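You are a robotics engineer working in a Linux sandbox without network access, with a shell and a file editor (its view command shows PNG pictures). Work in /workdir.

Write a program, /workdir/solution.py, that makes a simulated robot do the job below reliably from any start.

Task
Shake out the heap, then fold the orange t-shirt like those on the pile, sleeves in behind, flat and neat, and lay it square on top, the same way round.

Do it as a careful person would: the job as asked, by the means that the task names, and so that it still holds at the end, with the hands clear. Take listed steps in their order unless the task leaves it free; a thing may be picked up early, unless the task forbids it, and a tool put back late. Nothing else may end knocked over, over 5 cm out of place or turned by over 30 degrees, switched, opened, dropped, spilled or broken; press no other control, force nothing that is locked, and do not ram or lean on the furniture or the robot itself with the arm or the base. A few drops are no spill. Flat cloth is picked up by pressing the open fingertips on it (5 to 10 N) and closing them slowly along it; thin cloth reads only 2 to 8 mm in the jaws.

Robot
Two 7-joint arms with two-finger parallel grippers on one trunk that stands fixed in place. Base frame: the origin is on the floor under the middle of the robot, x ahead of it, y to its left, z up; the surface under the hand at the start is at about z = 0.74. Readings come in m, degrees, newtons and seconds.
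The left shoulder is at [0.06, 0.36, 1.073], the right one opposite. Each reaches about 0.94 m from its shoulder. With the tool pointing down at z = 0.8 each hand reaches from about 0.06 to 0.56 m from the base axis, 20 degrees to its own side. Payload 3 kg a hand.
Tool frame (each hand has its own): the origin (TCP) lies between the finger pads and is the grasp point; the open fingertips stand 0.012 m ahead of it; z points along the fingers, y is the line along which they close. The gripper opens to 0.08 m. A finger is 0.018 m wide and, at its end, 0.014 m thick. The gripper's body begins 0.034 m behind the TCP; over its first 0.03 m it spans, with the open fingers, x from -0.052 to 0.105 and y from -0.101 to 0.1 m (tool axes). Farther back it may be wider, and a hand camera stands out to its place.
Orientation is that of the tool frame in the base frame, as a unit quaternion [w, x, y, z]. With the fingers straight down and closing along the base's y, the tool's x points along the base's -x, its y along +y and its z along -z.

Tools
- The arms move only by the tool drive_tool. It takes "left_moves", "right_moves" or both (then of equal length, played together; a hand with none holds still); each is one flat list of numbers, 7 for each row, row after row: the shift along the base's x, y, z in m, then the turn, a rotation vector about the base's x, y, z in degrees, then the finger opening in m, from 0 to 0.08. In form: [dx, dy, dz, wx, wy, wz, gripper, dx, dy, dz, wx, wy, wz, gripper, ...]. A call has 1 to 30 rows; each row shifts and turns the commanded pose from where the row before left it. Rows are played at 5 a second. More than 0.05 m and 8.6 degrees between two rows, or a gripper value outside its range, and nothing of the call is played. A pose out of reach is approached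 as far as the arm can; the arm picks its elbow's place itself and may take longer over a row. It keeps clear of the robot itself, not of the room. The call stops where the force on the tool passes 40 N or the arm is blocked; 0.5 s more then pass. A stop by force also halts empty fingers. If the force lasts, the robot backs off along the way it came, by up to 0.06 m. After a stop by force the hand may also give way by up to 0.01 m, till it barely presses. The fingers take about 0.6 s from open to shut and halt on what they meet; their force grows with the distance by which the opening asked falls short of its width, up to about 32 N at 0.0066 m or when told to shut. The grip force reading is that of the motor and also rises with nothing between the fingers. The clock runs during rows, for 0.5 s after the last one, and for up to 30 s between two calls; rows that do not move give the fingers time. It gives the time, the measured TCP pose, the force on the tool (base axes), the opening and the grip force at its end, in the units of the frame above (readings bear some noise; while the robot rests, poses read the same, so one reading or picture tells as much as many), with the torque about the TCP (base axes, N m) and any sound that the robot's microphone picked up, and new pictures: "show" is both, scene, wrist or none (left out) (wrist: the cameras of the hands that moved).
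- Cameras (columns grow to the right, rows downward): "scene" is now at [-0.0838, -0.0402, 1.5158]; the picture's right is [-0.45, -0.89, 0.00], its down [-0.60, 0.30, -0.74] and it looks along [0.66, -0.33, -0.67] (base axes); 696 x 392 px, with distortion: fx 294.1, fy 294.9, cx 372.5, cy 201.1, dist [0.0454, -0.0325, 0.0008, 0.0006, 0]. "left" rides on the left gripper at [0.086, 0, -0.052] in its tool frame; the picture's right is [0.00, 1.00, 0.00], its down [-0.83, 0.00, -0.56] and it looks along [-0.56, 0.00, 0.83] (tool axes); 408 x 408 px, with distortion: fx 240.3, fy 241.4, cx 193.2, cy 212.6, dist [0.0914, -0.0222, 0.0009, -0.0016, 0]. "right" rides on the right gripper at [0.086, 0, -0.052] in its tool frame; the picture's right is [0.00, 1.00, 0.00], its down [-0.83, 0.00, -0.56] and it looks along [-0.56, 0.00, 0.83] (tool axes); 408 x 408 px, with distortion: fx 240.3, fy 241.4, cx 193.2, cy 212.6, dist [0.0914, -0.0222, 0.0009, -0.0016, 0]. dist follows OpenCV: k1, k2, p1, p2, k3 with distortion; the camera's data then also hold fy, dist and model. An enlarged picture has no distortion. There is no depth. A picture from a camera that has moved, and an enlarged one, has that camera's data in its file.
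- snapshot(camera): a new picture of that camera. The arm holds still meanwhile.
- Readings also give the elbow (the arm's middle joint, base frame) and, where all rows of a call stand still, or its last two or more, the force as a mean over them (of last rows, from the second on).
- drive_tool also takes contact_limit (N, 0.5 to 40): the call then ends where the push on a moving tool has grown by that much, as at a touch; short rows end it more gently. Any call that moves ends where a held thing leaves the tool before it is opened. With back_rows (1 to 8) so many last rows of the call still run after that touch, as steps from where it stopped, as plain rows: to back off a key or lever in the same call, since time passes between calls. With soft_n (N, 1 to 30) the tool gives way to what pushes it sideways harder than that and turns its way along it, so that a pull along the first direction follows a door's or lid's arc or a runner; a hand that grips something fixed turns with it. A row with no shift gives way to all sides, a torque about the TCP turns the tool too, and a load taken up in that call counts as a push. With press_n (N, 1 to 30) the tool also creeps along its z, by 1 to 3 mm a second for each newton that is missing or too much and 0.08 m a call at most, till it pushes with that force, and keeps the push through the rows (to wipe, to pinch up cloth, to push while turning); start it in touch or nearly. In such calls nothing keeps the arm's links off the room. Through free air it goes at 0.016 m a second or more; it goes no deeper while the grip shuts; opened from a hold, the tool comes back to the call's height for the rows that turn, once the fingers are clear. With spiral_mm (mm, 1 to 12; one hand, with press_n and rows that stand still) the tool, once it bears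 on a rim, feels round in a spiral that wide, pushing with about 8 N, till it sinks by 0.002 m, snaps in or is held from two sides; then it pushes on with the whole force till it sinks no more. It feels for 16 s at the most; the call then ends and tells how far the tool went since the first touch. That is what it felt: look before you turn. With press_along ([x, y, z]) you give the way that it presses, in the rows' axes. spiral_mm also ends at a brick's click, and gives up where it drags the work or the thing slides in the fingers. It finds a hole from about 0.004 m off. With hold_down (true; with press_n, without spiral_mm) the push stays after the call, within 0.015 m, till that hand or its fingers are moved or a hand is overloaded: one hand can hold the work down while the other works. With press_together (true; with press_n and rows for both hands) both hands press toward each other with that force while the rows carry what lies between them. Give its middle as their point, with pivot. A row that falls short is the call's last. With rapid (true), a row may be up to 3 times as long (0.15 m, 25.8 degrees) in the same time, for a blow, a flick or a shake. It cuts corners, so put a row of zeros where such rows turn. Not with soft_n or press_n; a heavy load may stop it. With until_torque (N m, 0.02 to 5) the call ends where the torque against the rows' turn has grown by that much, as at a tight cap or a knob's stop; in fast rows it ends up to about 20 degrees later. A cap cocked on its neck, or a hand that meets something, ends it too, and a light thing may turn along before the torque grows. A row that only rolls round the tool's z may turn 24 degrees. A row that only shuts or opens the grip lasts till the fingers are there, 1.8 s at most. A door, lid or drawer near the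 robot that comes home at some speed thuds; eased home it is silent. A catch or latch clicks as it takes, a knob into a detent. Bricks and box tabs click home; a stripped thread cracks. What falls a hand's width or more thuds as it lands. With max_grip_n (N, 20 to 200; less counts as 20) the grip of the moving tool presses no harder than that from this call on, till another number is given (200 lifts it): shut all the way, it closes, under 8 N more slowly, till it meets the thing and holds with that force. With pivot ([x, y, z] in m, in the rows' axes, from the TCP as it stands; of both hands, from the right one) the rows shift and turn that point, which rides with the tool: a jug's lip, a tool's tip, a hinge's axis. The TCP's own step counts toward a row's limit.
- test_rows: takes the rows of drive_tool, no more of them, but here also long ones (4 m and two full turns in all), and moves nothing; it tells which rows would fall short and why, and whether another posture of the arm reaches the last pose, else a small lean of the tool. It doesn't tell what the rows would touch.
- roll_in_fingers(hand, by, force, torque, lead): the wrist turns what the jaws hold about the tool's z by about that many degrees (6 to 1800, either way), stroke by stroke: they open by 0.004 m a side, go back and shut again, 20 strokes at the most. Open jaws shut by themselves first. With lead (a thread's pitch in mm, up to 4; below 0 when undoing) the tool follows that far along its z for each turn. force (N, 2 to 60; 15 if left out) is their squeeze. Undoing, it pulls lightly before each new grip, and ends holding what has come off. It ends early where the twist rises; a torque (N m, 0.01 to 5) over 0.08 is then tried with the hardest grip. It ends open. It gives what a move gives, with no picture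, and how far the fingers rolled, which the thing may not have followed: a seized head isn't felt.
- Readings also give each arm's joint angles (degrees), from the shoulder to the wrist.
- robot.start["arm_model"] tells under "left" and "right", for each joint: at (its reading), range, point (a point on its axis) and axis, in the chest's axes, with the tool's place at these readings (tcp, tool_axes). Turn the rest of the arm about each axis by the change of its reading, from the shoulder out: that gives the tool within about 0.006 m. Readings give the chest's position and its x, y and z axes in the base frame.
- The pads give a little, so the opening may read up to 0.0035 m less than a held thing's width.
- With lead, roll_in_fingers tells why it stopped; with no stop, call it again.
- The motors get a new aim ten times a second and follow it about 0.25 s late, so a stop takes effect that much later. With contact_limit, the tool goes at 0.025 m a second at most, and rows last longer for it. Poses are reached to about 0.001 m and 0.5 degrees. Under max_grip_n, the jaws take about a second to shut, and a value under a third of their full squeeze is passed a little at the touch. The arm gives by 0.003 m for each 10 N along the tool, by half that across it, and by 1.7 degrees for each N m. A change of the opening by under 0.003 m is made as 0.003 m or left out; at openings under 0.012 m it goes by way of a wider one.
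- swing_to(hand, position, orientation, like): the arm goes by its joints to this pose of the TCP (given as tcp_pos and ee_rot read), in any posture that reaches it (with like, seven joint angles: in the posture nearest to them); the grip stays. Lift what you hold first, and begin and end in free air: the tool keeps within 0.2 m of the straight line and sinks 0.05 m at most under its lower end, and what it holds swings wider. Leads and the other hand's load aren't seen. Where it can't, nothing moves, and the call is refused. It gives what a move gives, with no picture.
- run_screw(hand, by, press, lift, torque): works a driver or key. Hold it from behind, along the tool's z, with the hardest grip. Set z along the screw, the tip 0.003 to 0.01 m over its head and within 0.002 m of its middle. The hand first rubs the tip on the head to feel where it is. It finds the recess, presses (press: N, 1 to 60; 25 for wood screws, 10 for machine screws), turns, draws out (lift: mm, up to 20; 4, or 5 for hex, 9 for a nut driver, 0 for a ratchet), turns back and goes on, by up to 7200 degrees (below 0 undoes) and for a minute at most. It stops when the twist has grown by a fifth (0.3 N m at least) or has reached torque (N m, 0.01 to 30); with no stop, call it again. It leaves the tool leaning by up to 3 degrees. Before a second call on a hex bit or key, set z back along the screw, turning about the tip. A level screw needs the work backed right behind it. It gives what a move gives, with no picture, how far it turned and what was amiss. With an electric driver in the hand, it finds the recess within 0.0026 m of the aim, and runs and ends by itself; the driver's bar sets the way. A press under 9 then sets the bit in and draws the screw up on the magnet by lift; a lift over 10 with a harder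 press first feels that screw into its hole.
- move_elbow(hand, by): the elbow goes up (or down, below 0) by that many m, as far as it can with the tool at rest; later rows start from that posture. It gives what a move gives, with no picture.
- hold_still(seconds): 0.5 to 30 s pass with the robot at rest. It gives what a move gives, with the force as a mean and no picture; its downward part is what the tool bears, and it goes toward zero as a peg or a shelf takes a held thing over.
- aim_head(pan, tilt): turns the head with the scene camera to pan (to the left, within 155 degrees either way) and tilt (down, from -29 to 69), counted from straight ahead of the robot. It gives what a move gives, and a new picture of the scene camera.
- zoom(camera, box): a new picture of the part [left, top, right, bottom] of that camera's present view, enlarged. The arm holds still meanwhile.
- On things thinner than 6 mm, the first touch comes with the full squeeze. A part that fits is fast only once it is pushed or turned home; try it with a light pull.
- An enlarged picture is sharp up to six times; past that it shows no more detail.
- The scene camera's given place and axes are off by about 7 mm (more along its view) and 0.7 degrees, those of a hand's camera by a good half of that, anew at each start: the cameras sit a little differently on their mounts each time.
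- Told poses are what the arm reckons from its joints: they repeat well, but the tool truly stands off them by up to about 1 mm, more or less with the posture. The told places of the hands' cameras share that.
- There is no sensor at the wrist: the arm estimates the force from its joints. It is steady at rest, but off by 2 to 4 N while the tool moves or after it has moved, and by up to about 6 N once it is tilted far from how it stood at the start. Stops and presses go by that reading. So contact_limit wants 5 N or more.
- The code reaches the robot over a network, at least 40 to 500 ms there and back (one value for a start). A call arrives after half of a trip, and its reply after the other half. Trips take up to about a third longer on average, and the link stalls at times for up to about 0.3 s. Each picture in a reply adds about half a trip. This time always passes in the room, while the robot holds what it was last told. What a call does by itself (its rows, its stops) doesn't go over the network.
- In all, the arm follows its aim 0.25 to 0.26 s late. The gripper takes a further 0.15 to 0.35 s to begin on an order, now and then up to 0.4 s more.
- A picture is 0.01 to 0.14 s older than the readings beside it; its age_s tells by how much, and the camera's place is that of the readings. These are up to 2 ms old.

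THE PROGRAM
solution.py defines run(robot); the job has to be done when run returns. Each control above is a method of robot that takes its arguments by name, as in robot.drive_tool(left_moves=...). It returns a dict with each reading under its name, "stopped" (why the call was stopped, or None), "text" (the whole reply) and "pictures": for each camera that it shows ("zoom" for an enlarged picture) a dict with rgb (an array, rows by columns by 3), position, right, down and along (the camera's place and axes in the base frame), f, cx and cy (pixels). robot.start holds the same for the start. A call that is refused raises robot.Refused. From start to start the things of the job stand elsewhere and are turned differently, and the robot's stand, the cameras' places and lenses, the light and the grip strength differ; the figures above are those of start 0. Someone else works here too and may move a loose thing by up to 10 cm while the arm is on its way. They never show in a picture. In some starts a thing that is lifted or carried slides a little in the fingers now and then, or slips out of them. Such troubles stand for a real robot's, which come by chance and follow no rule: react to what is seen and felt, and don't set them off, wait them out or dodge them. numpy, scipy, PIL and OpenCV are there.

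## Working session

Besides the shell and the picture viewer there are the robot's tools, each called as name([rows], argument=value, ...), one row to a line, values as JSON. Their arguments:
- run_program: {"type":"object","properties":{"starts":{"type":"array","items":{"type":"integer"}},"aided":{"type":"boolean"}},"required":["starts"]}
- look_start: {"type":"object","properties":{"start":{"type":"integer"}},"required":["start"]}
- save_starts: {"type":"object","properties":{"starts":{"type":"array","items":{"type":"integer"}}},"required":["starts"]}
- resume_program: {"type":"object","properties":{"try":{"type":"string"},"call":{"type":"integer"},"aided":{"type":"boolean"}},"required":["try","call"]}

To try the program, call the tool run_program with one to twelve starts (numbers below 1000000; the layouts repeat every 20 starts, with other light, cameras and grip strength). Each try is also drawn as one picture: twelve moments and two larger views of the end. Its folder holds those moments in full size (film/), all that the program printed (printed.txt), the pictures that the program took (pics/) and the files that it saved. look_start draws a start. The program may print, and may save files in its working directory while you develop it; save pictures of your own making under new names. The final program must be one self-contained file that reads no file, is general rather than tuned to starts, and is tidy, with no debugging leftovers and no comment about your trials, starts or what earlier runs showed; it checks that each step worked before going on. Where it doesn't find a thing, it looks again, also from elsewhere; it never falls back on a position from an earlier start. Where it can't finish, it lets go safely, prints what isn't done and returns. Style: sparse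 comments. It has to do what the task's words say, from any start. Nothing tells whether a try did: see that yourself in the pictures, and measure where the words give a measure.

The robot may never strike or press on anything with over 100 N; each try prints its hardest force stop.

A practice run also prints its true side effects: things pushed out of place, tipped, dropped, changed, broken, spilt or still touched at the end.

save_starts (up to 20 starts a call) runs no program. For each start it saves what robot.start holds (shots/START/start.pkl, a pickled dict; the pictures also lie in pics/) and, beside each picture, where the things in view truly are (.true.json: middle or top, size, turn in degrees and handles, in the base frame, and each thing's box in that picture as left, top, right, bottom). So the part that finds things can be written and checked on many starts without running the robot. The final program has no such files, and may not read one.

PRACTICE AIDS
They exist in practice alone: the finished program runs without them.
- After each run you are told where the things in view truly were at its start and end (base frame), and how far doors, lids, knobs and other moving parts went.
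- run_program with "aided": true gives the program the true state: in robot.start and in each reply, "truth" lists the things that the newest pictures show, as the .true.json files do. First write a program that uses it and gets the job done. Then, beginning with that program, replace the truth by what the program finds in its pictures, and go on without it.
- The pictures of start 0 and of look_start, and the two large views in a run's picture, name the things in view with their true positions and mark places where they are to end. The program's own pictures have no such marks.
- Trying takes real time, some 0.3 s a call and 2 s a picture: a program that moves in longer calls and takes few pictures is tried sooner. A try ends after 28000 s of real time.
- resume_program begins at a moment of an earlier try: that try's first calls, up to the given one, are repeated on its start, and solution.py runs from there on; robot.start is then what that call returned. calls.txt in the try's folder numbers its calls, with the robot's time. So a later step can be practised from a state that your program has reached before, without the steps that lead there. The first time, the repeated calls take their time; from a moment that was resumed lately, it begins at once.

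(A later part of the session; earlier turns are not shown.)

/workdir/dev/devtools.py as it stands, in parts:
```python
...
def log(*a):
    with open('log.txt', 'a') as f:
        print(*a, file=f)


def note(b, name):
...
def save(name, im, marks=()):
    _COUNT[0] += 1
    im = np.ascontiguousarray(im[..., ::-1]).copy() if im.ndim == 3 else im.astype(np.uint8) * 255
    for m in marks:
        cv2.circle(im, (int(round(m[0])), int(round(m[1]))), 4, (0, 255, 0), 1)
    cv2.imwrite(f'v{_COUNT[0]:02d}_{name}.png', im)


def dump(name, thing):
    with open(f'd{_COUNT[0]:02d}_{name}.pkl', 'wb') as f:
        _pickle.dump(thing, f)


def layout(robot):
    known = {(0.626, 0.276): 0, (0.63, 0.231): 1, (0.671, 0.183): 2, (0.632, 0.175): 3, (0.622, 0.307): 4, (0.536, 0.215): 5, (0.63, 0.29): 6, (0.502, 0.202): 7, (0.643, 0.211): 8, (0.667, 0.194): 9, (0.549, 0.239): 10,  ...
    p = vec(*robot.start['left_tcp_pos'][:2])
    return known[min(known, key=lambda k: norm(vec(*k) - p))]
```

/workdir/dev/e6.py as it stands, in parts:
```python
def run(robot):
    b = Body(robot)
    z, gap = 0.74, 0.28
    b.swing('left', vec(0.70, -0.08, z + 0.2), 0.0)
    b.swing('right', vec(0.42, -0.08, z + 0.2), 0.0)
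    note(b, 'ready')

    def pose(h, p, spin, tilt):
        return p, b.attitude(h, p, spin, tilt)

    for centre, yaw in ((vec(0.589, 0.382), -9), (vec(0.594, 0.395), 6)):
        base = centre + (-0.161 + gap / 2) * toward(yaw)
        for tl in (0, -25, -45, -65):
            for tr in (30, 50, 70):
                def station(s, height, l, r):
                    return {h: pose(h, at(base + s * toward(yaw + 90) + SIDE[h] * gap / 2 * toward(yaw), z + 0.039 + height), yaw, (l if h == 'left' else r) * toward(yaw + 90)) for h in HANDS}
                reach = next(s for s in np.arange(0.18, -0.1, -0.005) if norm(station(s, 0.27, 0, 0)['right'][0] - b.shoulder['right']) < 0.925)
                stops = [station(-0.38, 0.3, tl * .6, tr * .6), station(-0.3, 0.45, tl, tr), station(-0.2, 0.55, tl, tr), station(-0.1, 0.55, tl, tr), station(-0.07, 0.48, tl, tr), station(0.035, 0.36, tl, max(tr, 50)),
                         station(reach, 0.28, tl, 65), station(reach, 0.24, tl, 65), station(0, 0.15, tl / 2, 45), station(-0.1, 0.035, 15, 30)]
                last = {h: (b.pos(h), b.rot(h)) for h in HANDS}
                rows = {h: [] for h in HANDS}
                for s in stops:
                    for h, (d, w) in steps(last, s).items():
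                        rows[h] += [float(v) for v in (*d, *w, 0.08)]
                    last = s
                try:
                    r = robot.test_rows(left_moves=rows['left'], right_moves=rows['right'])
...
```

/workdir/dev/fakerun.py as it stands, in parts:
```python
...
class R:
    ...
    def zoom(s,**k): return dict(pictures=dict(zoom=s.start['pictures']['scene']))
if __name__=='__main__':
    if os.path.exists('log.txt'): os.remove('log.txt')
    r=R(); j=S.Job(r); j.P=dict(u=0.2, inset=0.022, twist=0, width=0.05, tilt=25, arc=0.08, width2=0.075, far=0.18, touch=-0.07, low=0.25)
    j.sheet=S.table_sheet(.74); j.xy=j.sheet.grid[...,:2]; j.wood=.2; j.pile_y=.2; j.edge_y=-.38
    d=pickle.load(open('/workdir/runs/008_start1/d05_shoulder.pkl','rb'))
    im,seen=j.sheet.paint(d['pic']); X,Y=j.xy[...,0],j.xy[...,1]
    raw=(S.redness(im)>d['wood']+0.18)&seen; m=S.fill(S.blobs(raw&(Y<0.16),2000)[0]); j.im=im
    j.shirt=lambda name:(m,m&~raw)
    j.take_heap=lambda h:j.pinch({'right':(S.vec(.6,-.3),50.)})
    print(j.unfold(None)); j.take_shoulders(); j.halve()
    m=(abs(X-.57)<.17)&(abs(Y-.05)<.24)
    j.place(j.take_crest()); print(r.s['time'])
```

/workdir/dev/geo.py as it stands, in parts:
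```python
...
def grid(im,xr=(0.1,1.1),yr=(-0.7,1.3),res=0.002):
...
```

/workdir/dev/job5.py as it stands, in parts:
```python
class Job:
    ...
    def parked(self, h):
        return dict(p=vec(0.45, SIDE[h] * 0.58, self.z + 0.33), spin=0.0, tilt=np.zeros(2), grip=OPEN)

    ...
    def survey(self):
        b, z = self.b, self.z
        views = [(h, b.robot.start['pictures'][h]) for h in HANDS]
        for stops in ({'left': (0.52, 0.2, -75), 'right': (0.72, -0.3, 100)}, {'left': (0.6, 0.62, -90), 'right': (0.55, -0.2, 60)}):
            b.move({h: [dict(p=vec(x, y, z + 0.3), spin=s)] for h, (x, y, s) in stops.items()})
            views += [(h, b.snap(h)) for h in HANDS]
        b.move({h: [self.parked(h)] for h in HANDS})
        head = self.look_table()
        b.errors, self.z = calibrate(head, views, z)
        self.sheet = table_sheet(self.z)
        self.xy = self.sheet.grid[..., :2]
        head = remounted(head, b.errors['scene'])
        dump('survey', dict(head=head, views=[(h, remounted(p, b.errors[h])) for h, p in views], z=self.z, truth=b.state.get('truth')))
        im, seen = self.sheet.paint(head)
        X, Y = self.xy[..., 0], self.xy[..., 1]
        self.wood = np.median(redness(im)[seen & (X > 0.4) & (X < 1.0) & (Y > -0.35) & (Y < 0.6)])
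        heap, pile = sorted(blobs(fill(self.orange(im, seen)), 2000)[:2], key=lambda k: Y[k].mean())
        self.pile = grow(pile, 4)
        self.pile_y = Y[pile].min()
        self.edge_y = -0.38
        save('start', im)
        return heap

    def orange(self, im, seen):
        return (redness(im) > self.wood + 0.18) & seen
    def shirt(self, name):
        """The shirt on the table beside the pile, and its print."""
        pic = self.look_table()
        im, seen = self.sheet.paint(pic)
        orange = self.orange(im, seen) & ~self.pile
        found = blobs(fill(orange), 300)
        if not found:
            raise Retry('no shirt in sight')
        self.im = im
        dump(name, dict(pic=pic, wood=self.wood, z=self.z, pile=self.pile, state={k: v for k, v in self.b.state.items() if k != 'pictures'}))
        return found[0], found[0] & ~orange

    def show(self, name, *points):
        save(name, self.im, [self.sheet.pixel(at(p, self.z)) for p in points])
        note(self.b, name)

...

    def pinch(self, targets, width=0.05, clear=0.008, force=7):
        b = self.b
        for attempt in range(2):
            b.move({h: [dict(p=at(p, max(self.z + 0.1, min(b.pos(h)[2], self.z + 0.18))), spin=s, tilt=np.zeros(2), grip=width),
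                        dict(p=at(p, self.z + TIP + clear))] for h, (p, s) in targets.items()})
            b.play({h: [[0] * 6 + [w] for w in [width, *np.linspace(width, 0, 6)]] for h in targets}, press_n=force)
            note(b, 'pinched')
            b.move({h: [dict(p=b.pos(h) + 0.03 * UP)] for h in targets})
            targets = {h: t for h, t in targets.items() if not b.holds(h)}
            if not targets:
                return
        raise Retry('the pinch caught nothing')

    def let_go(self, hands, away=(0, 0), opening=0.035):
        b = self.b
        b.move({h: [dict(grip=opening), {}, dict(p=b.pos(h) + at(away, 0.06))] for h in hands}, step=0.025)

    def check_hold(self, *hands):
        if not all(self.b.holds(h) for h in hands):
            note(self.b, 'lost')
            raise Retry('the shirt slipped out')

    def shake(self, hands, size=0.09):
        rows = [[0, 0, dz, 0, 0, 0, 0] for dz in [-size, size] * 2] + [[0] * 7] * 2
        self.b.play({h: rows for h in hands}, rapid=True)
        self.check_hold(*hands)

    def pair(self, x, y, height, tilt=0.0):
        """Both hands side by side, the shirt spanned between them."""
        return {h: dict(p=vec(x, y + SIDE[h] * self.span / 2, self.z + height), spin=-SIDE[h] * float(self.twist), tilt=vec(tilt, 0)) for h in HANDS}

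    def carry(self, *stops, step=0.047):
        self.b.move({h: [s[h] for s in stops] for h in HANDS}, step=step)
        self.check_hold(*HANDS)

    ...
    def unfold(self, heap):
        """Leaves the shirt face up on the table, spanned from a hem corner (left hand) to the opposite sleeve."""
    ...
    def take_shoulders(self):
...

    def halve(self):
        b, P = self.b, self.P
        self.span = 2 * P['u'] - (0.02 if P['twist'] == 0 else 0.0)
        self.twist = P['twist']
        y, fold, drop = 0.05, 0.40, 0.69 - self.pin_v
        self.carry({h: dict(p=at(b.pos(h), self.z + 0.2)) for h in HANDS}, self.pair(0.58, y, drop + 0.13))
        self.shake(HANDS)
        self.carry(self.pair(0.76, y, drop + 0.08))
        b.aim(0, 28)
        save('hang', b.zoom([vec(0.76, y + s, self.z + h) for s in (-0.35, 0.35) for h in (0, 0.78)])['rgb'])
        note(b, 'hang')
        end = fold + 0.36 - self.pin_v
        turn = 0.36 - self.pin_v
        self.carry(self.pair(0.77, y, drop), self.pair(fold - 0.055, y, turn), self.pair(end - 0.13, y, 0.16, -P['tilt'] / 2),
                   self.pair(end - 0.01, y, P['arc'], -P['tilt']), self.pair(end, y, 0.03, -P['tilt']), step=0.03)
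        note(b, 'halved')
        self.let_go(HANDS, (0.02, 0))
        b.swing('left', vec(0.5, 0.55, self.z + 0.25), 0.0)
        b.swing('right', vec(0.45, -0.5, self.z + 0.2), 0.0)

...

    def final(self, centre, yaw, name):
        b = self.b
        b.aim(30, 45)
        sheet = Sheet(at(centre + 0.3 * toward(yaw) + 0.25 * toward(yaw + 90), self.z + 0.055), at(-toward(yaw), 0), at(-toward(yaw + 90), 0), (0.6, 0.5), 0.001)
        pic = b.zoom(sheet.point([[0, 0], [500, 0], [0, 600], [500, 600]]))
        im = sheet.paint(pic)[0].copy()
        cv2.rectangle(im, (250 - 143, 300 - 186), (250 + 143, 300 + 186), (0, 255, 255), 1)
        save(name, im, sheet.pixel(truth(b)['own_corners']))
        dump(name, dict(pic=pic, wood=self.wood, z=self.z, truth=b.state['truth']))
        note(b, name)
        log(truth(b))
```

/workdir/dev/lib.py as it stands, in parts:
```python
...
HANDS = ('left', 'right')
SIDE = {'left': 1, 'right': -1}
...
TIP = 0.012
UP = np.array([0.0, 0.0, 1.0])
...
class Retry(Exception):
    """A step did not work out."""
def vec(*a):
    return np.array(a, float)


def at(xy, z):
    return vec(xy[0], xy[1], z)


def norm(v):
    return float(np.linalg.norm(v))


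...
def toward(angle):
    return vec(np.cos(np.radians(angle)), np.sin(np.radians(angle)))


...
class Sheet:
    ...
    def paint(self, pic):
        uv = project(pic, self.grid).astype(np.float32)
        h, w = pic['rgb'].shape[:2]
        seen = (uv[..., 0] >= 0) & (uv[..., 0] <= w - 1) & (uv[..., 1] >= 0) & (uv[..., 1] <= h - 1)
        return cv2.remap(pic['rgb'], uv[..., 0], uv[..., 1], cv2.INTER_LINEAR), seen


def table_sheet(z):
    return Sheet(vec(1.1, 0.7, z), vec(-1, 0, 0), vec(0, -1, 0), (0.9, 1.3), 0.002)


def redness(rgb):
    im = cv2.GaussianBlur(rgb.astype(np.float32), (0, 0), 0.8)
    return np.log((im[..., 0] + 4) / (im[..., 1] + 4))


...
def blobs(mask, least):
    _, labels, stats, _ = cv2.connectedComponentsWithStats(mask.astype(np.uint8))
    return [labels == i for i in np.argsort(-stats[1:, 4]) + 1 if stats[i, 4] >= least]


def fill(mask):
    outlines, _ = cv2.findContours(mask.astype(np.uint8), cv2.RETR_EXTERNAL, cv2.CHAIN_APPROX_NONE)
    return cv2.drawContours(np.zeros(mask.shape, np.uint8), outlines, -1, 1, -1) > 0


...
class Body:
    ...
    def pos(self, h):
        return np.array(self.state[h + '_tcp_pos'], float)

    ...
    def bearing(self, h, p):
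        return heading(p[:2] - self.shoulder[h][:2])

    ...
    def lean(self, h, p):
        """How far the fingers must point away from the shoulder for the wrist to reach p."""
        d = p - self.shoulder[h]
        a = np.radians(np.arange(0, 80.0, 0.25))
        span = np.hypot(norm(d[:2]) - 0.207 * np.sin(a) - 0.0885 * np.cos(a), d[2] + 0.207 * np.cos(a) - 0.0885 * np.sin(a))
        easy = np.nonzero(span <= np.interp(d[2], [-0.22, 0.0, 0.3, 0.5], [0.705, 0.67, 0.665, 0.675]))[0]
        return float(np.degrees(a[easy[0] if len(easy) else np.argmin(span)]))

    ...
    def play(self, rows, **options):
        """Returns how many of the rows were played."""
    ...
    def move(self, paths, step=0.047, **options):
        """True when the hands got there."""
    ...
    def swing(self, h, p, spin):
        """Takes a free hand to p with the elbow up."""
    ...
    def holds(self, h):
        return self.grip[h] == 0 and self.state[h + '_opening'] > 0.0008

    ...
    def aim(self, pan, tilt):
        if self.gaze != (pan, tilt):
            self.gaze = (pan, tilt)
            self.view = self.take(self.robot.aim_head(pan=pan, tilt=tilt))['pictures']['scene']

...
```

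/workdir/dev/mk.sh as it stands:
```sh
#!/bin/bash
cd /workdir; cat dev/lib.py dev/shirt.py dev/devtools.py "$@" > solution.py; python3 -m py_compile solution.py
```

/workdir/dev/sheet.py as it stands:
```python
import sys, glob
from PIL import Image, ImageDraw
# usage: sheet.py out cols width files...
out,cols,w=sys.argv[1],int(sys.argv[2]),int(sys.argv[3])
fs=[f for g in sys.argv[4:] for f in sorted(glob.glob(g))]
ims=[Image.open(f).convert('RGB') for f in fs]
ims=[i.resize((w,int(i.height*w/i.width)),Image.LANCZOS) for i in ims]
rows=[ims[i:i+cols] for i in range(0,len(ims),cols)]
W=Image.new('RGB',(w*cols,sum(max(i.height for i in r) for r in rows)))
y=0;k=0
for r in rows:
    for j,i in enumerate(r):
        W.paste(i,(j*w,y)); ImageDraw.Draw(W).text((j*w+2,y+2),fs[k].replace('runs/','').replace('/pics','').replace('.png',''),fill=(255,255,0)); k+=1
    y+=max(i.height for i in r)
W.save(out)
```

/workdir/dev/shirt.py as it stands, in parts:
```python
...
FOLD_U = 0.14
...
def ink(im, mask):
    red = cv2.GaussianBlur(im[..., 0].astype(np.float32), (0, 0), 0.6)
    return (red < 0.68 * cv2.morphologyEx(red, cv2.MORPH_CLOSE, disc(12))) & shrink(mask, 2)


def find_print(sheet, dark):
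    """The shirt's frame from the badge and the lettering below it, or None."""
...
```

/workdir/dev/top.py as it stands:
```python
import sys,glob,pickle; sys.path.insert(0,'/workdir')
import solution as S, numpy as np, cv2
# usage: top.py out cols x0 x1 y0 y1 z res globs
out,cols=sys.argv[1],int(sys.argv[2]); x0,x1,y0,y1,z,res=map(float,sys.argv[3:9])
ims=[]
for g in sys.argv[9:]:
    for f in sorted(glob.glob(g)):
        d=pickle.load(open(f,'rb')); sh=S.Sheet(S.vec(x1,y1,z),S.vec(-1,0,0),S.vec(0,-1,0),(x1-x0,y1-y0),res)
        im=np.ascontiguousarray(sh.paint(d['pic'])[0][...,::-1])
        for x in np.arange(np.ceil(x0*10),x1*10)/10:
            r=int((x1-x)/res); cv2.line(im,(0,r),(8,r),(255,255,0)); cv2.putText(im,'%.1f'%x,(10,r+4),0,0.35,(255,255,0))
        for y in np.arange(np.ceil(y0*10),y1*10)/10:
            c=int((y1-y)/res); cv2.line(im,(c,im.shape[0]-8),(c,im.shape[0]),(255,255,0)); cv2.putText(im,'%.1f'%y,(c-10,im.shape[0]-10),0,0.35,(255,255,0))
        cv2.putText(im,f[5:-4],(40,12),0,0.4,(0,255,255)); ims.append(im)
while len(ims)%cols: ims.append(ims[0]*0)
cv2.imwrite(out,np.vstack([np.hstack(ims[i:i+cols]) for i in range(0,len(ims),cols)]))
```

View /tmp/a.png

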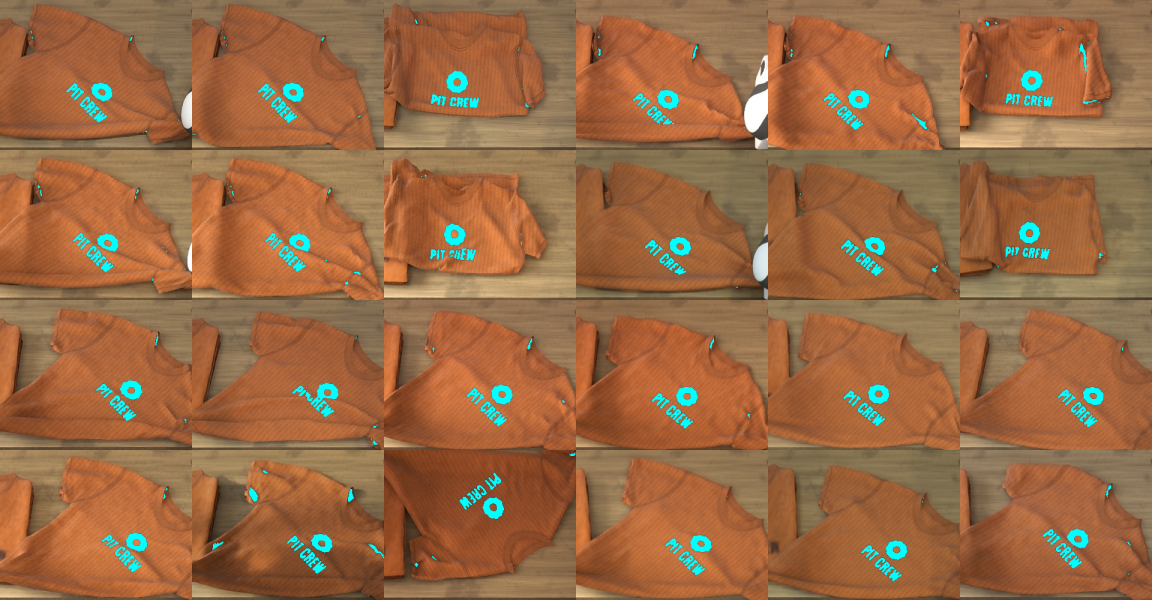

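```bash
cd /workdir && cp dev/job5.py dev/job6.py && python3 - <<'E'
s=open('dev/job6.py').read()
s=s.replace("""        return found[0], found[0] & ~orange
""","""        return found[0], ink(im, found[0])
""")
s=s.replace("""        self.edge_y = -0.38
""","""        self.edge_y = -0.38
        top = max((o for o in b.state['truth'] if o['name'].startswith('folded')), key=lambda o: o['centre'][2])
        self.centre, self.yaw = vec(*top['centre'][:2]), top['yaw'] + 90
        log('pile', self.centre, self.yaw, 'wood', self.wood, 'pile_y', self.pile_y)
""")
i=s.index("    def pinch("); j=s.index("    def let_go(")
s=s[:i]+'''    def pinch(self, targets, width=0.05, clear=0.008, force=7):
        b = self.b
        for attempt in range(2):
            paths = {}
            for h, (p, spin) in targets.items():
                low = at(p, self.z + TIP + clear)
                share = np.cos(np.radians(spin - b.bearing(h, p)))
                tilt = toward(spin) * b.lean(h, low) / share if abs(share) > 0.6 else np.zeros(2)
                paths[h] = [dict(p=at(p, np.clip(b.pos(h)[2], self.z + 0.1, self.z + 0.18)), spin=spin, tilt=tilt, grip=width), dict(p=low)]
            b.move(paths)
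            closing = [width, *np.linspace(width, 0, 6)]
            for _ in range(3):
                closing = closing[b.play({h: [[0] * 6 + [w] for w in closing] for h in targets}, press_n=force):]
                if not closing:
                    break
            note(b, 'pinched')
            b.move({h: [dict(p=b.pos(h) + 0.03 * UP)] for h in targets})
            targets = {h: t for h, t in targets.items() if not b.holds(h)}
            if not targets:
                return
        raise Retry('the pinch caught nothing')

'''+s[j:]
i=s.index("    def halve("); j=s.index("    def final(")
s=s[:i]+'''    def fold_edge(self, mask, y):
        """Where the near edge of the shirt crosses the line y."""
        return np.median([self.xy[mask & (abs(self.xy[..., 1] - y - d) < 0.002)][:, 0].min() for d in (-0.02, -0.01, 0, 0.01, 0.02)])

    def halve(self):
        b, P = self.b, self.P
        self.span = 2 * P['u']
        self.twist = P['twist']
        y, first, drop = P['y'], 0.70, 0.69 - self.pin_v
        self.carry({h: dict(p=at(b.pos(h), self.z + 0.2)) for h in HANDS}, self.pair(0.58, y, drop + 0.13))
        self.shake(HANDS)
        self.carry(self.pair(first, y, drop + 0.08))
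        b.aim(0, 28)
        save('hang', b.zoom([vec(first, y + s, self.z + h) for s in (-0.35, 0.35) for h in (0, 0.78)])['rgb'])
        note(b, 'hang')
        end = first - 0.045
        self.carry(self.pair(first, y, drop), self.pair(first - 0.35, y, 0.28), self.pair(end - 0.12, y, 0.17), self.pair(end, y, P['arc']), step=0.03)
        for _ in range(3):
            mask, dark = self.shirt('halving')
            frame = find_print(self.sheet, dark)
            fold = self.fold_edge(mask, y - 0.07)
            length = self.pin_v + np.hypot(end - fold, P['arc'] - 0.02)
            log('fold', fold, 'by pins', round(length, 3), 'by print', frame and (frame.origin[0] - fold).round(3))
            if length > P['length'] - 0.005:
                break
            end += min(0.05, 2 * (P['length'] - length))
            self.carry(self.pair(end, y, P['arc']), step=0.02)
        self.carry(self.pair(end + P['on'], y, 0.045), step=0.02)
        note(b, 'halved')
        self.pin_x = end + P['on']
        self.let_go(HANDS, (0.02, 0))
        b.swing('left', vec(0.5, 0.55, self.z + 0.25), 0.0)
        b.swing('right', vec(0.45, -0.5, self.z + 0.2), 0.0)

    def take_crest(self):
        b, P = self.b, self.P
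        mask, dark = self.shirt('halved')
        frame = find_print(self.sheet, dark)
        y = P['y'] - FOLD_U
        fold = self.fold_edge(mask, y)
        near, far = fold + 0.022, fold + P['length'] - 0.088
        self.gap = far - near
        log('crest', y, fold, 'pin_x', self.pin_x, frame and (frame.origin.round(3), round(frame.angle)))
        targets = {'left': (vec(far, y), 0.0), 'right': (vec(near, y), 0.0)}
        self.show('halved', *[t[0] for t in targets.values()])
        self.pinch(targets, P['width2'], 0.014, 9)
        return vec((near + far) / 2, y)

    def abreast(self, middle, angle, height, left=0.0, right=0.0, lead=0.0):
        """The hands on a line through middle, each tilted sideways; angle is the heading from the right hand to the left."""
        tilt, side = dict(left=left, right=right), toward(angle + 90)
        return {h: dict(p=at(middle + SIDE[h] * self.gap / 2 * toward(angle) + (h == 'left') * lead * side, self.z + height), spin=angle, tilt=tilt[h] * side) for h in HANDS}

    def station(self, s, height, *more):
        base = self.centre + (-self.P['length'] / 2 + 0.022 + self.gap / 2) * toward(self.yaw)
        return self.abreast(base + s * toward(self.yaw + 90), self.yaw, 0.039 + height, *more)

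    def glance(self, name):
        b = self.b
        b.aim(25, 40)
        pic = b.zoom([at(self.centre + vec(dx, dy), self.z + h) for dx in (-0.25, 0.25) for dy in (-0.25, 0.25) for h in (0, 0.3)])
        save(name, pic['rgb'])
        dump(name, dict(pic=pic, wood=self.wood, z=self.z, state={k: v for k, v in b.state.items() if k != 'pictures'}))
        note(b, name)

    def raise_crest(self, middle):
        b, station = self.b, self.station
        self.carry(self.abreast(middle + vec(0, 0.03), 0.0, 0.15), self.abreast(middle + vec(0, 0.15), 0.0, 0.42, -15, 15), station(-0.15, 0.56, -25, 30))
        self.shake(HANDS, 0.05)
        b.aim(15, 35)
        save('crest', b.zoom([at(self.centre + vec(d, -0.15), self.z + h) for d in (-0.25, 0.25) for h in (0, 0.7)])['rgb'])
        note(b, 'crest')

    def place(self):
        b, P, station = self.b, self.P, self.station
        reach = next(s for s in np.arange(P['far'], -0.1, -0.005) if norm(station(s, 0.27)['right']['p'] - b.shoulder['right']) < 0.925)
        log('reach', reach, 'gap', self.gap)
        lead = min(0.04, P['far'] - reach)
        self.carry(station(P['touch'], 0.53, -25, 35), {h: {} for h in HANDS}, {h: {} for h in HANDS}, station(P['touch'], 0.47, -25, 40), station(min(P['touch'] + 0.12, reach), 0.35, -25, 55),
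                   station(reach, 0.29, -25, 65, lead), station(reach, P['low'], -25, 65, lead), step=0.025)
        self.glance('turn')
        self.carry(station(0.0, 0.16, -15, 45), station(-0.1, 0.035, 15, 30), step=0.025)
        self.glance('placed')
        self.let_go(HANDS, -0.035 * toward(self.yaw + 90), 0.04)
        b.swing('right', self.parked('right')['p'], 0.0)
        b.swing('left', vec(0.35, 0.75, self.z + 0.3), 0.0)
        self.final(self.centre, self.yaw, 'final')

'''+s[j:]
open('dev/job6.py','w').write(s)
open('dev/e7.py','w').write('''

def run(robot):
    job = Job(robot)
    n = layout(robot)
    job.P = P = dict(u=0.205, inset=0.026, twist=90, width=0.05, y=0.01, arc=0.09, on=0.01, length=0.366, width2=0.075, far=0.18, touch=-0.07, low=0.24)
    P.update({3: {}, 1: dict(on=0.0), 7: dict(u=0.19, arc=0.075), 10: dict(u=0.19, on=-0.01)}.get(n, {}))
    log(n, P)
    try:
        heap = job.survey()
        job.unfold(heap)
        job.take_shoulders()
        job.halve()
        job.raise_crest(job.take_crest())
        job.place()
    except Exception:
        import traceback
        log(traceback.format_exc())
''')
s=open('dev/fakerun.py').read()
i=s.index("if __name__")
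s=s[:i]+'''if __name__=='__main__':
    if os.path.exists('log.txt'): os.remove('log.txt')
    r=R(); j=S.Job(r); j.P=dict(u=0.205, inset=0.026, twist=90, width=0.05, y=0.01, arc=0.09, on=0.01, length=0.366, width2=0.075, far=0.18, touch=-0.07, low=0.24)
    j.sheet=S.table_sheet(.74); j.xy=j.sheet.grid[...,:2]; j.wood=.2; j.pile_y=.2; j.edge_y=-.38; j.centre=S.vec(.594,.395); j.yaw=6
    def load(f):
        global m,dark
        d=pickle.load(open(f,'rb'))
        im,seen=j.sheet.paint(d['pic']); Y=j.xy[...,1]
        raw=(S.redness(im)>d['wood']+0.18)&seen; m=S.fill(S.blobs(raw&(Y<0.16),2000)[0]); j.im=im; dark=S.ink(im,m)
    load('/workdir/runs/012_start1/d05_shoulder.pkl')
    j.shirt=lambda name:(m,dark)
    j.take_heap=lambda h:j.pinch({'right':(S.vec(.6,-.3),50.)})
    print(j.unfold(None)); j.take_shoulders(); load('/workdir/runs/012_start1/d07_halved.pkl'); j.halve()
    j.raise_crest(j.take_crest()); j.place(); print(r.s['time'])
'''
open('dev/fakerun.py','w').write(s)
E
dev/mk.sh dev/job6.py dev/e7.py && python3 dev/fakerun.py && grep -v joints /tmp/fr/log.txt | grep -v truth | tail -22 | cut -c1-170
```

```text
(-1, np.float64(-1.0))
110.6
[22.4] pinched: l [0.362, 0.148, 0.76] o=0.003 r [0.691, -0.215, 1.31] o=0.003
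[27.0] stretch 0.751 sag 0.586: l [0.6, 0.316, 1.38] o=0.003 r [0.6, -0.436, 1.38] o=0.003
[29.8] stretch 0.800 sag 0.610: l [0.6, 0.34, 1.38] o=0.003 r [0.6, -0.46, 1.38] o=0.003
collar [ 0.661 -0.192] 132 0.0013 0.0016 print 1618 [-0.013  0.237] hem [-0.213  0.649]
[35.8] diagonal: l [0.38, 0.43, 0.815] o=0.003 r [0.38, -0.37, 0.815] o=0.003
collar [ 0.661 -0.192] 132 0.0013 0.0016
[41.4] shoulder: l [0.38, 0.43, 0.875] o=0.06 r [0.42, -0.55, 0.94] o=0.06
[50.2] pinched: l [0.755, 0.011, 0.76] o=0.003 r [0.45, -0.268, 0.76] o=0.003
[58.2] hang: l [0.7, 0.215, 1.424] o=0.003 r [0.7, -0.195, 1.424] o=0.003
fold 0.45000000000000007 by pins 0.303 by print 0.321
fold 0.45000000000000007 by pins 0.351 by print 0.321
fold 0.45000000000000007 by pins 0.38 by print 0.321
[69.2] halved: l [0.745, 0.215, 0.785] o=0.003 r [0.745, -0.195, 0.785] o=0.003
crest -0.13 0.45400000000000007 pin_x 0.7453832871129061 (array([0.771, 0.038]), 175)
[78.8] halved: l [0.5, 0.55, 0.99] o=0.035 r [0.45, -0.5, 0.94] o=0.035
[85.4] pinched: l [0.732, -0.13, 0.766] o=0.003 r [0.476, -0.13, 0.766] o=0.003
[92.0] crest: l [0.704, 0.256, 1.339] o=0.003 r [0.45, 0.229, 1.339] o=0.003
reach 0.10999999999999993 gap 0.256
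[97.6] turn: l [0.673, 0.554, 1.019] o=0.003 r [0.422, 0.488, 1.019] o=0.003
[101.0] placed: l [0.699, 0.305, 0.814] o=0.003 r [0.444, 0.279, 0.814] o=0.003
[110.6] final: l [0.35, 0.75, 1.04] o=0.04 r [0.45, -0.58, 1.07] o=0.04
{'name': 'orange t-shirt', 'own_corners': [[0, 0, 0], [0, 0, 0], [0, 0, 0], [0, 0, 0]], 'neck': 0, 'lies_open': 0, 'top_z': 0}
```

run_program(starts=[3,1,7,10], aided=true)

```text
start 3: the program ran to its end; ended at 142 s after 69 calls; force stops 0; side effects: none; picture: runs/014_start3/film.png
truly, at the start (base frame, m): orange t-shirt middle [0.632, -0.167, 0.784], its own corners (two of the hem, then the upper outer ends) [[0.538, -0.175, 0.743], [0.642, -0.149, 0.742], [0.551, -0.292, 0.752], [0.563, -0.108, 0.741]], the middle of its top edge [0.741, -0.199, 0.744], 12% lying open; folded orange t-shirt middle [0.57, 0.335, 0.769], turned -95.0 degrees; folded orange t-shirt middle [0.586, 0.332, 0.749], turned -98.0 degrees
truly, at the end (base frame, m): orange t-shirt middle [0.621, 0.004, 0.757], its own corners (two of the hem, then the upper outer ends) [[0.687, 0.181, 0.78], [0.697, -0.199, 0.741], [0.638, -0.241, 0.783], [0.624, 0.32, 0.78]], the middle of its top edge [0.787, 0.01, 0.743], 47% lying open

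start 1: the program ran to its end; ended at 171 s after 67 calls; force stops 0; side effects: none; picture: runs/014_start1/film.png
truly, at the start (base frame, m): orange t-shirt middle [0.632, -0.167, 0.784], its own corners (two of the hem, then the upper outer ends) [[0.538, -0.175, 0.743], [0.642, -0.149, 0.742], [0.551, -0.292, 0.752], [0.563, -0.108, 0.741]], the middle of its top edge [0.741, -0.199, 0.744], 12% lying open; folded orange t-shirt middle [0.594, 0.365, 0.769], turned -101.0 degrees; folded orange t-shirt middle [0.61, 0.368, 0.749], turned -104.0 degrees
truly, at the end (base frame, m): orange t-shirt middle [0.631, 0.016, 0.756], its own corners (two of the hem, then the upper outer ends) [[0.635, 0.206, 0.749], [0.698, -0.204, 0.742], [0.689, -0.284, 0.745], [0.625, 0.199, 0.804]], the middle of its top edge [0.804, 0.018, 0.744], 47% lying open

start 7: the program ran to its end; ended at 181 s after 81 calls; force stops 0; side effects: none; picture: runs/014_start7/film.png
truly, at the start (base frame, m): orange t-shirt middle [0.648, -0.213, 0.784], its own corners (two of the hem, then the upper outer ends) [[0.742, -0.205, 0.743], [0.638, -0.231, 0.742], [0.729, -0.088, 0.752], [0.717, -0.272, 0.741]], the middle of its top edge [0.539, -0.181, 0.744], 12% lying open; folded orange t-shirt middle [0.588, 0.334, 0.769], turned -86.0 degrees; folded orange t-shirt middle [0.603, 0.343, 0.749], turned -89.0 degrees
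truly, at the end (base frame, m): orange t-shirt middle [0.55, 0.339, 0.792], its own corners (two of the hem, then the upper outer ends) [[0.623, 0.317, 0.785], [0.674, 0.283, 0.794], [0.631, 0.385, 0.789], [0.611, 0.281, 0.781]], the middle of its top edge [0.741, 0.371, 0.781], 28% lying open

start 10: the program ran to its end; ended at 134 s after 68 calls; force stops 0; side effects: none; picture: runs/014_start10/film.png
truly, at the start (base frame, m): orange t-shirt middle [0.649, -0.212, 0.784], its own corners (two of the hem, then the upper outer ends) [[0.742, -0.205, 0.743], [0.638, -0.231, 0.742], [0.729, -0.087, 0.752], [0.717, -0.272, 0.741]], the middle of its top edge [0.539, -0.181, 0.744], 12% lying open; folded orange t-shirt middle [0.583, 0.382, 0.769], turned -94.0 degrees; folded orange t-shirt middle [0.6, 0.38, 0.749], turned -97.0 degrees
truly, at the end (base frame, m): orange t-shirt middle [0.654, 0.016, 0.754], its own corners (two of the hem, then the upper outer ends) [[0.645, 0.218, 0.742], [0.684, -0.181, 0.742], [0.653, -0.176, 0.775], [0.65, 0.227, 0.788]], the middle of its top edge [0.84, 0.008, 0.742], 44% lying open
```

```bash
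cd /workdir; for s in 3 1 7 10; do echo == $s; grep -v joints runs/014_start$s/log.txt | grep -v '  truth' | awk '/diagonal/{f=1} f' | cut -c1-190 | tail -24; done; python3 dev/top.py /tmp/a.png 2 0.3 0.9 -0.35 0.6 0.745 0.0015 'runs/014_*/d*_halved.pkl'
```

```text
== 3
fold 0.43200000000000005 by pins 0.32 by print 0.329
fold 0.45000000000000007 by pins 0.351 by print 0.361
fold 0.4660000000000001 by pins 0.365 by print 0.377
[119.7] halved: l [0.747, 0.213, 0.789] o=0.0026 r [0.745, -0.195, 0.786] o=0.0034
crest -0.13 0.4740000000000001 pin_x 0.7453832871129061 (array([0.843, 0.016]), 180)
[127.5] halved: l [0.501, 0.55, 0.99] o=0.0348 r [0.449, -0.5, 0.94] o=0.0354
  stopped: stopped in row 17 (left hand): the arm was blocked (arm near the other arm); the commanded
  short left [ 0.752 -0.13   0.766] [ 0.7295 -0.078   0.9238] [15.9, 49.7, 27.1, 75.5, -47.4, 46.2, 60.9]
  short right [ 0.496 -0.13   0.766] [ 0.4924 -0.1614  0.9222] [-1.7, 1.9, 26.4, 141.1, -1.5, 37.8, 26.0]
[134.6] pinched: l [0.735, -0.075, 0.918] o=0.0 r [0.492, -0.16, 0.91] o=0.0
  short left [ 0.752 -0.13   0.766] [ 0.7404 -0.0955  0.9375] [18.8, 52.3, 26.2, 68.7, -46.5, 48.8, 59.5]
  short right [ 0.496 -0.13   0.766] [ 0.4933 -0.1449  0.9306] [-0.8, 2.1, 27.1, 139.5, -1.8, 39.0, 27.9]
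[140.8] pinched: l [0.749, -0.095, 0.919] o=0.0 r [0.494, -0.145, 0.904] o=0.0
Traceback (most recent call last):
  File "solution.py", line 834, in run
    job.raise_crest(job.take_crest())
                    ~~~~~~~~~~~~~~^^
  File "solution.py", line 765, in take_crest
    self.pinch(targets, P['width2'], 0.014, 9)
    ~~~~~~~~~~^^^^^^^^^^^^^^^^^^^^^^^^^^^^^^^^
  File "solution.py", line 589, in pinch
    raise Retry('the pinch caught nothing')
<run_path>.Retry: the pinch caught nothing

== 1
fold 0.45600000000000007 by pins 0.345 by print 0.367
fold 0.4700000000000001 by pins 0.372 by print 0.397
[145.7] halved: l [0.748, 0.214, 0.789] o=0.0036 r [0.747, -0.196, 0.784] o=0.0034
crest -0.13 0.4720000000000001 pin_x 0.7469454475359802 (array([0.866, 0.016]), -180)
[154.9] halved: l [0.5, 0.55, 0.989] o=0.0348 r [0.45, -0.5, 0.939] o=0.0354
  stopped: stopped in row 16 (left hand): the arm was blocked (arm near the other arm); the commanded
  short left [ 0.75  -0.13   0.765] [ 0.7246 -0.0711  0.922 ] [23.0, 46.0, 15.6, 78.6, -36.0, 42.2, 56.2]
  short right [ 0.494 -0.13   0.765] [ 0.4906 -0.1639  0.9195] [-2.1, 1.7, 26.6, 141.9, -1.6, 36.8, 26.0]
[162.8] pinched: l [0.728, -0.07, 0.918] o=0.0 r [0.49, -0.163, 0.914] o=0.0
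  stopped: stopped in row 2 (left hand): the arm was blocked (arm near the other arm); the commanded 
  short left [ 0.75  -0.13   0.765] [ 0.73   -0.0726  0.9435] [23.0, 45.2, 15.9, 76.8, -34.5, 44.3, 54.3]
  short right [ 0.494 -0.13   0.765] [ 0.4909 -0.1621  0.9412] [-1.8, -1.3, 26.6, 141.4, 1.0, 39.6, 24.2]
[168.8] pinched: l [0.74, -0.072, 0.925] o=0.0 r [0.491, -0.161, 0.924] o=0.0
Traceback (most recent call last):
  File "solution.py", line 834, in run
    job.raise_crest(job.take_crest())
                    ~~~~~~~~~~~~~~^^
  File "solution.py", line 765, in take_crest
    self.pinch(targets, P['width2'], 0.014, 9)
    ~~~~~~~~~~^^^^^^^^^^^^^^^^^^^^^^^^^^^^^^^^
  File "solution.py", line 589, in pinch
    raise Retry('the pinch caught nothing')
<run_path>.Retry: the pinch caught nothing

== 7
[77.1] diagonal: l [0.379, 0.425, 0.813] o=0.0044 r [0.38, -0.29, 0.814] o=0.0038
collar [ 0.659 -0.185] 136 -0.0004 0.0018
[81.8] shoulder: l [0.38, 0.425, 0.872] o=0.0594 r [0.42, -0.55, 0.939] o=0.0603
[92.7] pinched: l [0.734, 0.007, 0.754] o=0.0032 r [0.468, -0.264, 0.754] o=0.0038
[104.2] hang: l [0.701, 0.2, 1.428] o=0.0032 r [0.701, -0.18, 1.427] o=0.0036
fold 0.41000000000000003 by pins 0.332 by print 0.348
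fold 0.43400000000000005 by pins 0.357 by print 0.373
fold 0.44400000000000006 by pins 0.365 by print 0.382
[120.2] halved: l [0.734, 0.198, 0.789] o=0.0032 r [0.733, -0.18, 0.784] o=0.0036
crest -0.13 0.44200000000000006 pin_x 0.7324502734834779 (array([0.83 , 0.007]), 177)
[129.8] halved: l [0.501, 0.55, 0.989] o=0.0351 r [0.45, -0.5, 0.939] o=0.0355
  stopped: stopped in row 17 (left hand): the arm was blocked (arm near the other arm); the commanded
  short left [ 0.72  -0.13   0.765] [ 0.7042 -0.0854  0.9206] [25.5, 47.9, 15.1, 72.5, -23.6, 52.7, 48.3]
  short right [ 0.464 -0.13   0.765] [ 0.4635 -0.1562  0.919 ] [-1.3, -1.6, 28.4, 145.8, 1.1, 35.9, 26.3]
[136.8] pinched: l [0.706, -0.084, 0.913] o=0.0 r [0.463, -0.156, 0.905] o=0.0
[149.2] pinched: l [0.724, -0.131, 0.757] o=0.0065 r [0.465, -0.129, 0.756] o=0.0063
[157.7] crest: l [0.693, 0.191, 1.338] o=0.0063 r [0.438, 0.173, 1.338] o=0.0063
reach 0.16999999999999998 gap 0.256
[165.4] turn: l [0.67, 0.52, 1.018] o=0.0063 r [0.416, 0.492, 1.018] o=0.0061
[169.6] placed: l [0.69, 0.241, 0.813] o=0.0063 r [0.434, 0.222, 0.813] o=0.0059
[180.0] final: l [0.35, 0.75, 1.039] o=0.0403 r [0.451, -0.58, 1.069] o=0.0399
{'name': 'orange t-shirt', 'centre': [0.55, 0.339, 0.792], 'corners': [[0.361, 0.448, 0.805], [0.414, 0.202, 0.807], [0.752, 0.244, 0.808], [0.721, 0.49, 0.783]], 'top_z': 0.821, 'own_corner
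== 10
fold 0.43400000000000005 by pins 0.313 by print 0.339
fold 0.4600000000000001 by pins 0.336 by print 0.364
fold 0.4900000000000001 by pins 0.355 by print 0.384
[113.6] halved: l [0.768, 0.2, 0.783] o=0.0036 r [0.768, -0.18, 0.784] o=0.0036
crest -0.13 0.5100000000000001 pin_x 0.7673211970533704 (array([0.894, 0.013]), 180)
[121.1] halved: l [0.5, 0.55, 0.99] o=0.0347 r [0.45, -0.5, 0.94] o=0.0347
  short left [ 0.788 -0.13   0.765] [ 0.7645 -0.0759  0.9244] [36.6, 48.5, -6.0, 78.4, -71.0, 23.2, 94.5]
  short right [ 0.532 -0.13   0.765] [ 0.5267 -0.1532  0.9196] [-0.9, 7.6, 24.7, 134.7, -5.3, 38.6, 27.7]
[128.3] pinched: l [0.784, -0.075, 0.91] o=0.0 r [0.526, -0.153, 0.895] o=0.0
  stopped: stopped in row 1 (left hand): the arm was blocked (arm near the other arm); the commanded 
  short left [ 0.788 -0.13   0.765] [ 0.7845 -0.0754  0.94  ] [34.5, 50.0, -4.1, 74.0, -67.2, 24.3, 88.7]
  short right [ 0.532 -0.13   0.765] [ 0.526  -0.1535  0.9247] [-0.9, 6.8, 24.6, 134.7, -4.6, 39.2, 27.2]
[133.1] pinched: l [0.805, -0.076, 0.924] o=0.0 r [0.526, -0.154, 0.901] o=0.0
Traceback (most recent call last):
  File "solution.py", line 834, in run
    job.raise_crest(job.take_crest())
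                    ~~~~~~~~~~~~~~^^
  File "solution.py", line 765, in take_crest
    self.pinch(targets, P['width2'], 0.014, 9)
    ~~~~~~~~~~^^^^^^^^^^^^^^^^^^^^^^^^^^^^^^^^
  File "solution.py", line 589, in pinch
    raise Retry('the pinch caught nothing')
<run_path>.Retry: the pinch caught nothing
```

View /tmp/a.png

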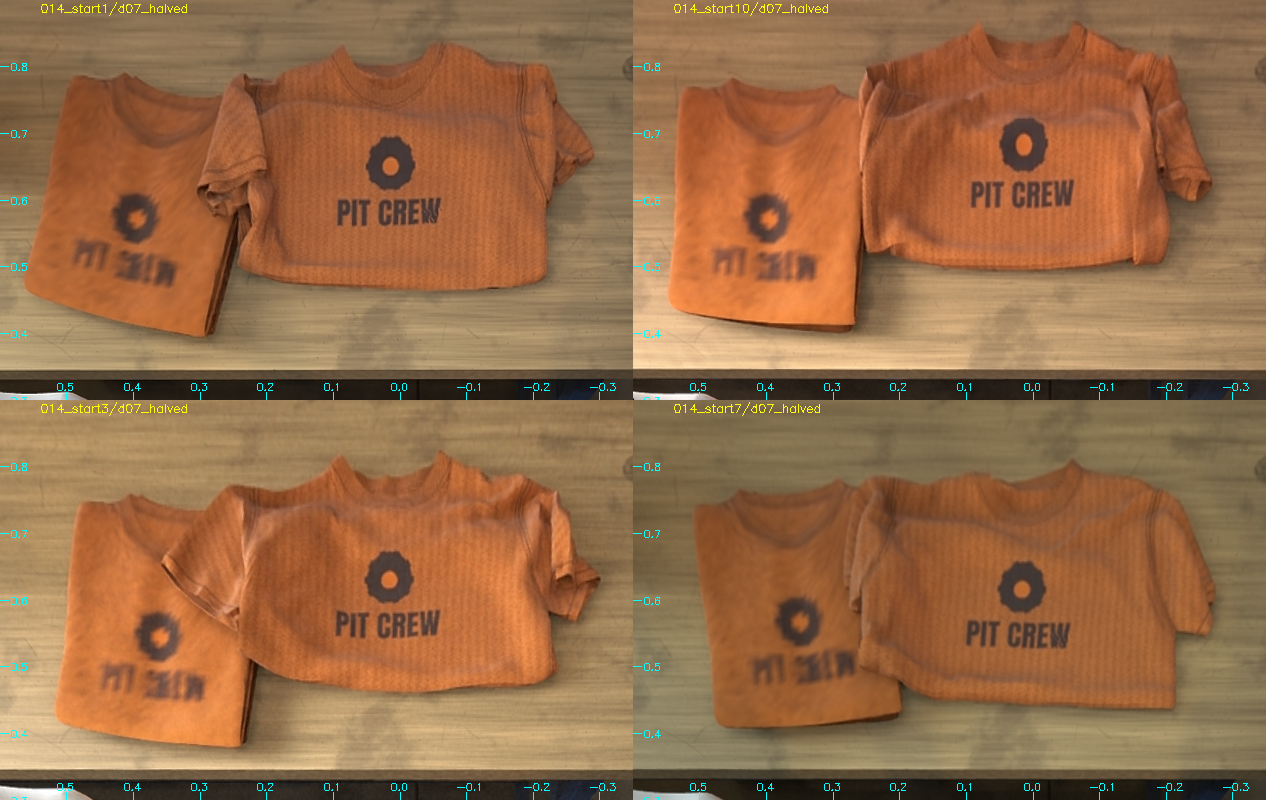

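```bash
cd /workdir && ls runs/014_start7; python3 dev/sheet.py /tmp/b.png 4 400 'runs/014_start7/v*_crest.png' 'runs/014_start7/v*_turn.png' 'runs/014_start7/v*_placed.png' 'runs/014_start7/v*_final.png'; tail -14 runs/014_start7/log.txt | cut -c1-400; tail -22 runs/014_start7/calls.txt | cut -c1-100
```

```text
calls.txt
d00_survey.pkl
d02_tail.pkl
d04_diagonal.pkl
d05_shoulder.pkl
d07_halved.pkl
d07_halving.pkl
d10_turn.pkl
d11_placed.pkl
d12_final.pkl
film
film.png
log.txt
pics
printed.txt
solution.py
v01_start.png
v02_heap.png
v03_tail.png
v04_held.png
v05_diagonal.png
v06_shoulder.png
v07_hang.png
v08_halved.png
v09_crest.png
v10_turn.png
v11_placed.png
v12_final.png
[157.7] crest: l [0.693, 0.191, 1.338] o=0.0063 r [0.438, 0.173, 1.338] o=0.0063
      joints [-50, 30, 83, 73, -11, 78, 30] [14, 8, 39, 80, 15, 72, 46] force [-0.8, -0.1, 0.6] [-0.8, 0.3, -0.7]
      truth [[0.649, 0.163, 0.926], [0.686, 0.174, 1.276], [0.641, 0.129, 1.172], [0.63, 0.201, 0.857]] neck [0.758, 0.161, 1.2] open 0.08 top 1.354
reach 0.16999999999999998 gap 0.256
[165.4] turn: l [0.67, 0.52, 1.018] o=0.0063 r [0.416, 0.492, 1.018] o=0.0061
      joints [-78, 48, 74, 98, -22, 70, 2] [44, 73, 52, 52, 12, 8, 21] force [-0.8, 1.7, 2.4] [0.4, 1.3, -0.8]
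      truth [[0.623, 0.319, 0.792], [0.658, 0.504, 0.958], [0.614, 0.461, 0.852], [0.611, 0.282, 0.783]] neck [0.726, 0.496, 0.878] open 0.23 top 1.035
[169.6] placed: l [0.69, 0.241, 0.813] o=0.0063 r [0.434, 0.222, 0.813] o=0.0059
      joints [-21, 49, 42, 98, -54, 60, 50] [30, 45, 28, 109, 14, 9, 30] force [-1.1, 1.8, 1.6] [-1.8, 1.1, 0.8]
      truth [[0.623, 0.316, 0.785], [0.673, 0.282, 0.793], [0.631, 0.384, 0.789], [0.611, 0.281, 0.781]] neck [0.741, 0.369, 0.781] open 0.27 top 0.832
[180.0] final: l [0.35, 0.75, 1.039] o=0.0403 r [0.451, -0.58, 1.069] o=0.0399
      joints [-54, -8, 0, 133, 0, 55, -53] [-31, -17, 2, 137, 0, 60, -30] force [3.1, 1.8, 2.0] [-1.7, -0.2, -1.2]
      truth [[0.623, 0.317, 0.785], [0.674, 0.283, 0.794], [0.631, 0.385, 0.789], [0.611, 0.281, 0.781]] neck [0.741, 0.371, 0.781] open 0.28 top 0.821
{'name': 'orange t-shirt', 'centre': [0.55, 0.339, 0.792], 'corners': [[0.361, 0.448, 0.805], [0.414, 0.202, 0.807], [0.752, 0.244, 0.808], [0.721, 0.49, 0.783]], 'top_z': 0.821, 'own_corners': [[0.623, 0.317, 0.785], [0.674, 0.283, 0.794], [0.631, 0.385, 0.789], [0.611, 0.281, 0.781]], 'lies_open': 0.28, 'neck': [0.741, 0.371, 0.781]}
60 129.8 s swing_to
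61 130.0 s zoom
62 134.3 s drive_tool
63 136.8 s drive_tool
64 138.5 s drive_tool
65 141.3 s drive_tool
66 149.2 s drive_tool
67 150.2 s drive_tool
68 154.2 s drive_tool
69 156.3 s drive_tool
70 157.7 s aim_head
71 158.0 s zoom
72 164.0 s drive_tool
73 165.4 s aim_head
74 165.7 s zoom
75 169.6 s drive_tool
76 169.8 s zoom
77 172.2 s drive_tool
78 175.4 s swing_to
79 178.7 s swing_to
80 180.0 s aim_head
81 180.3 s zoom
```

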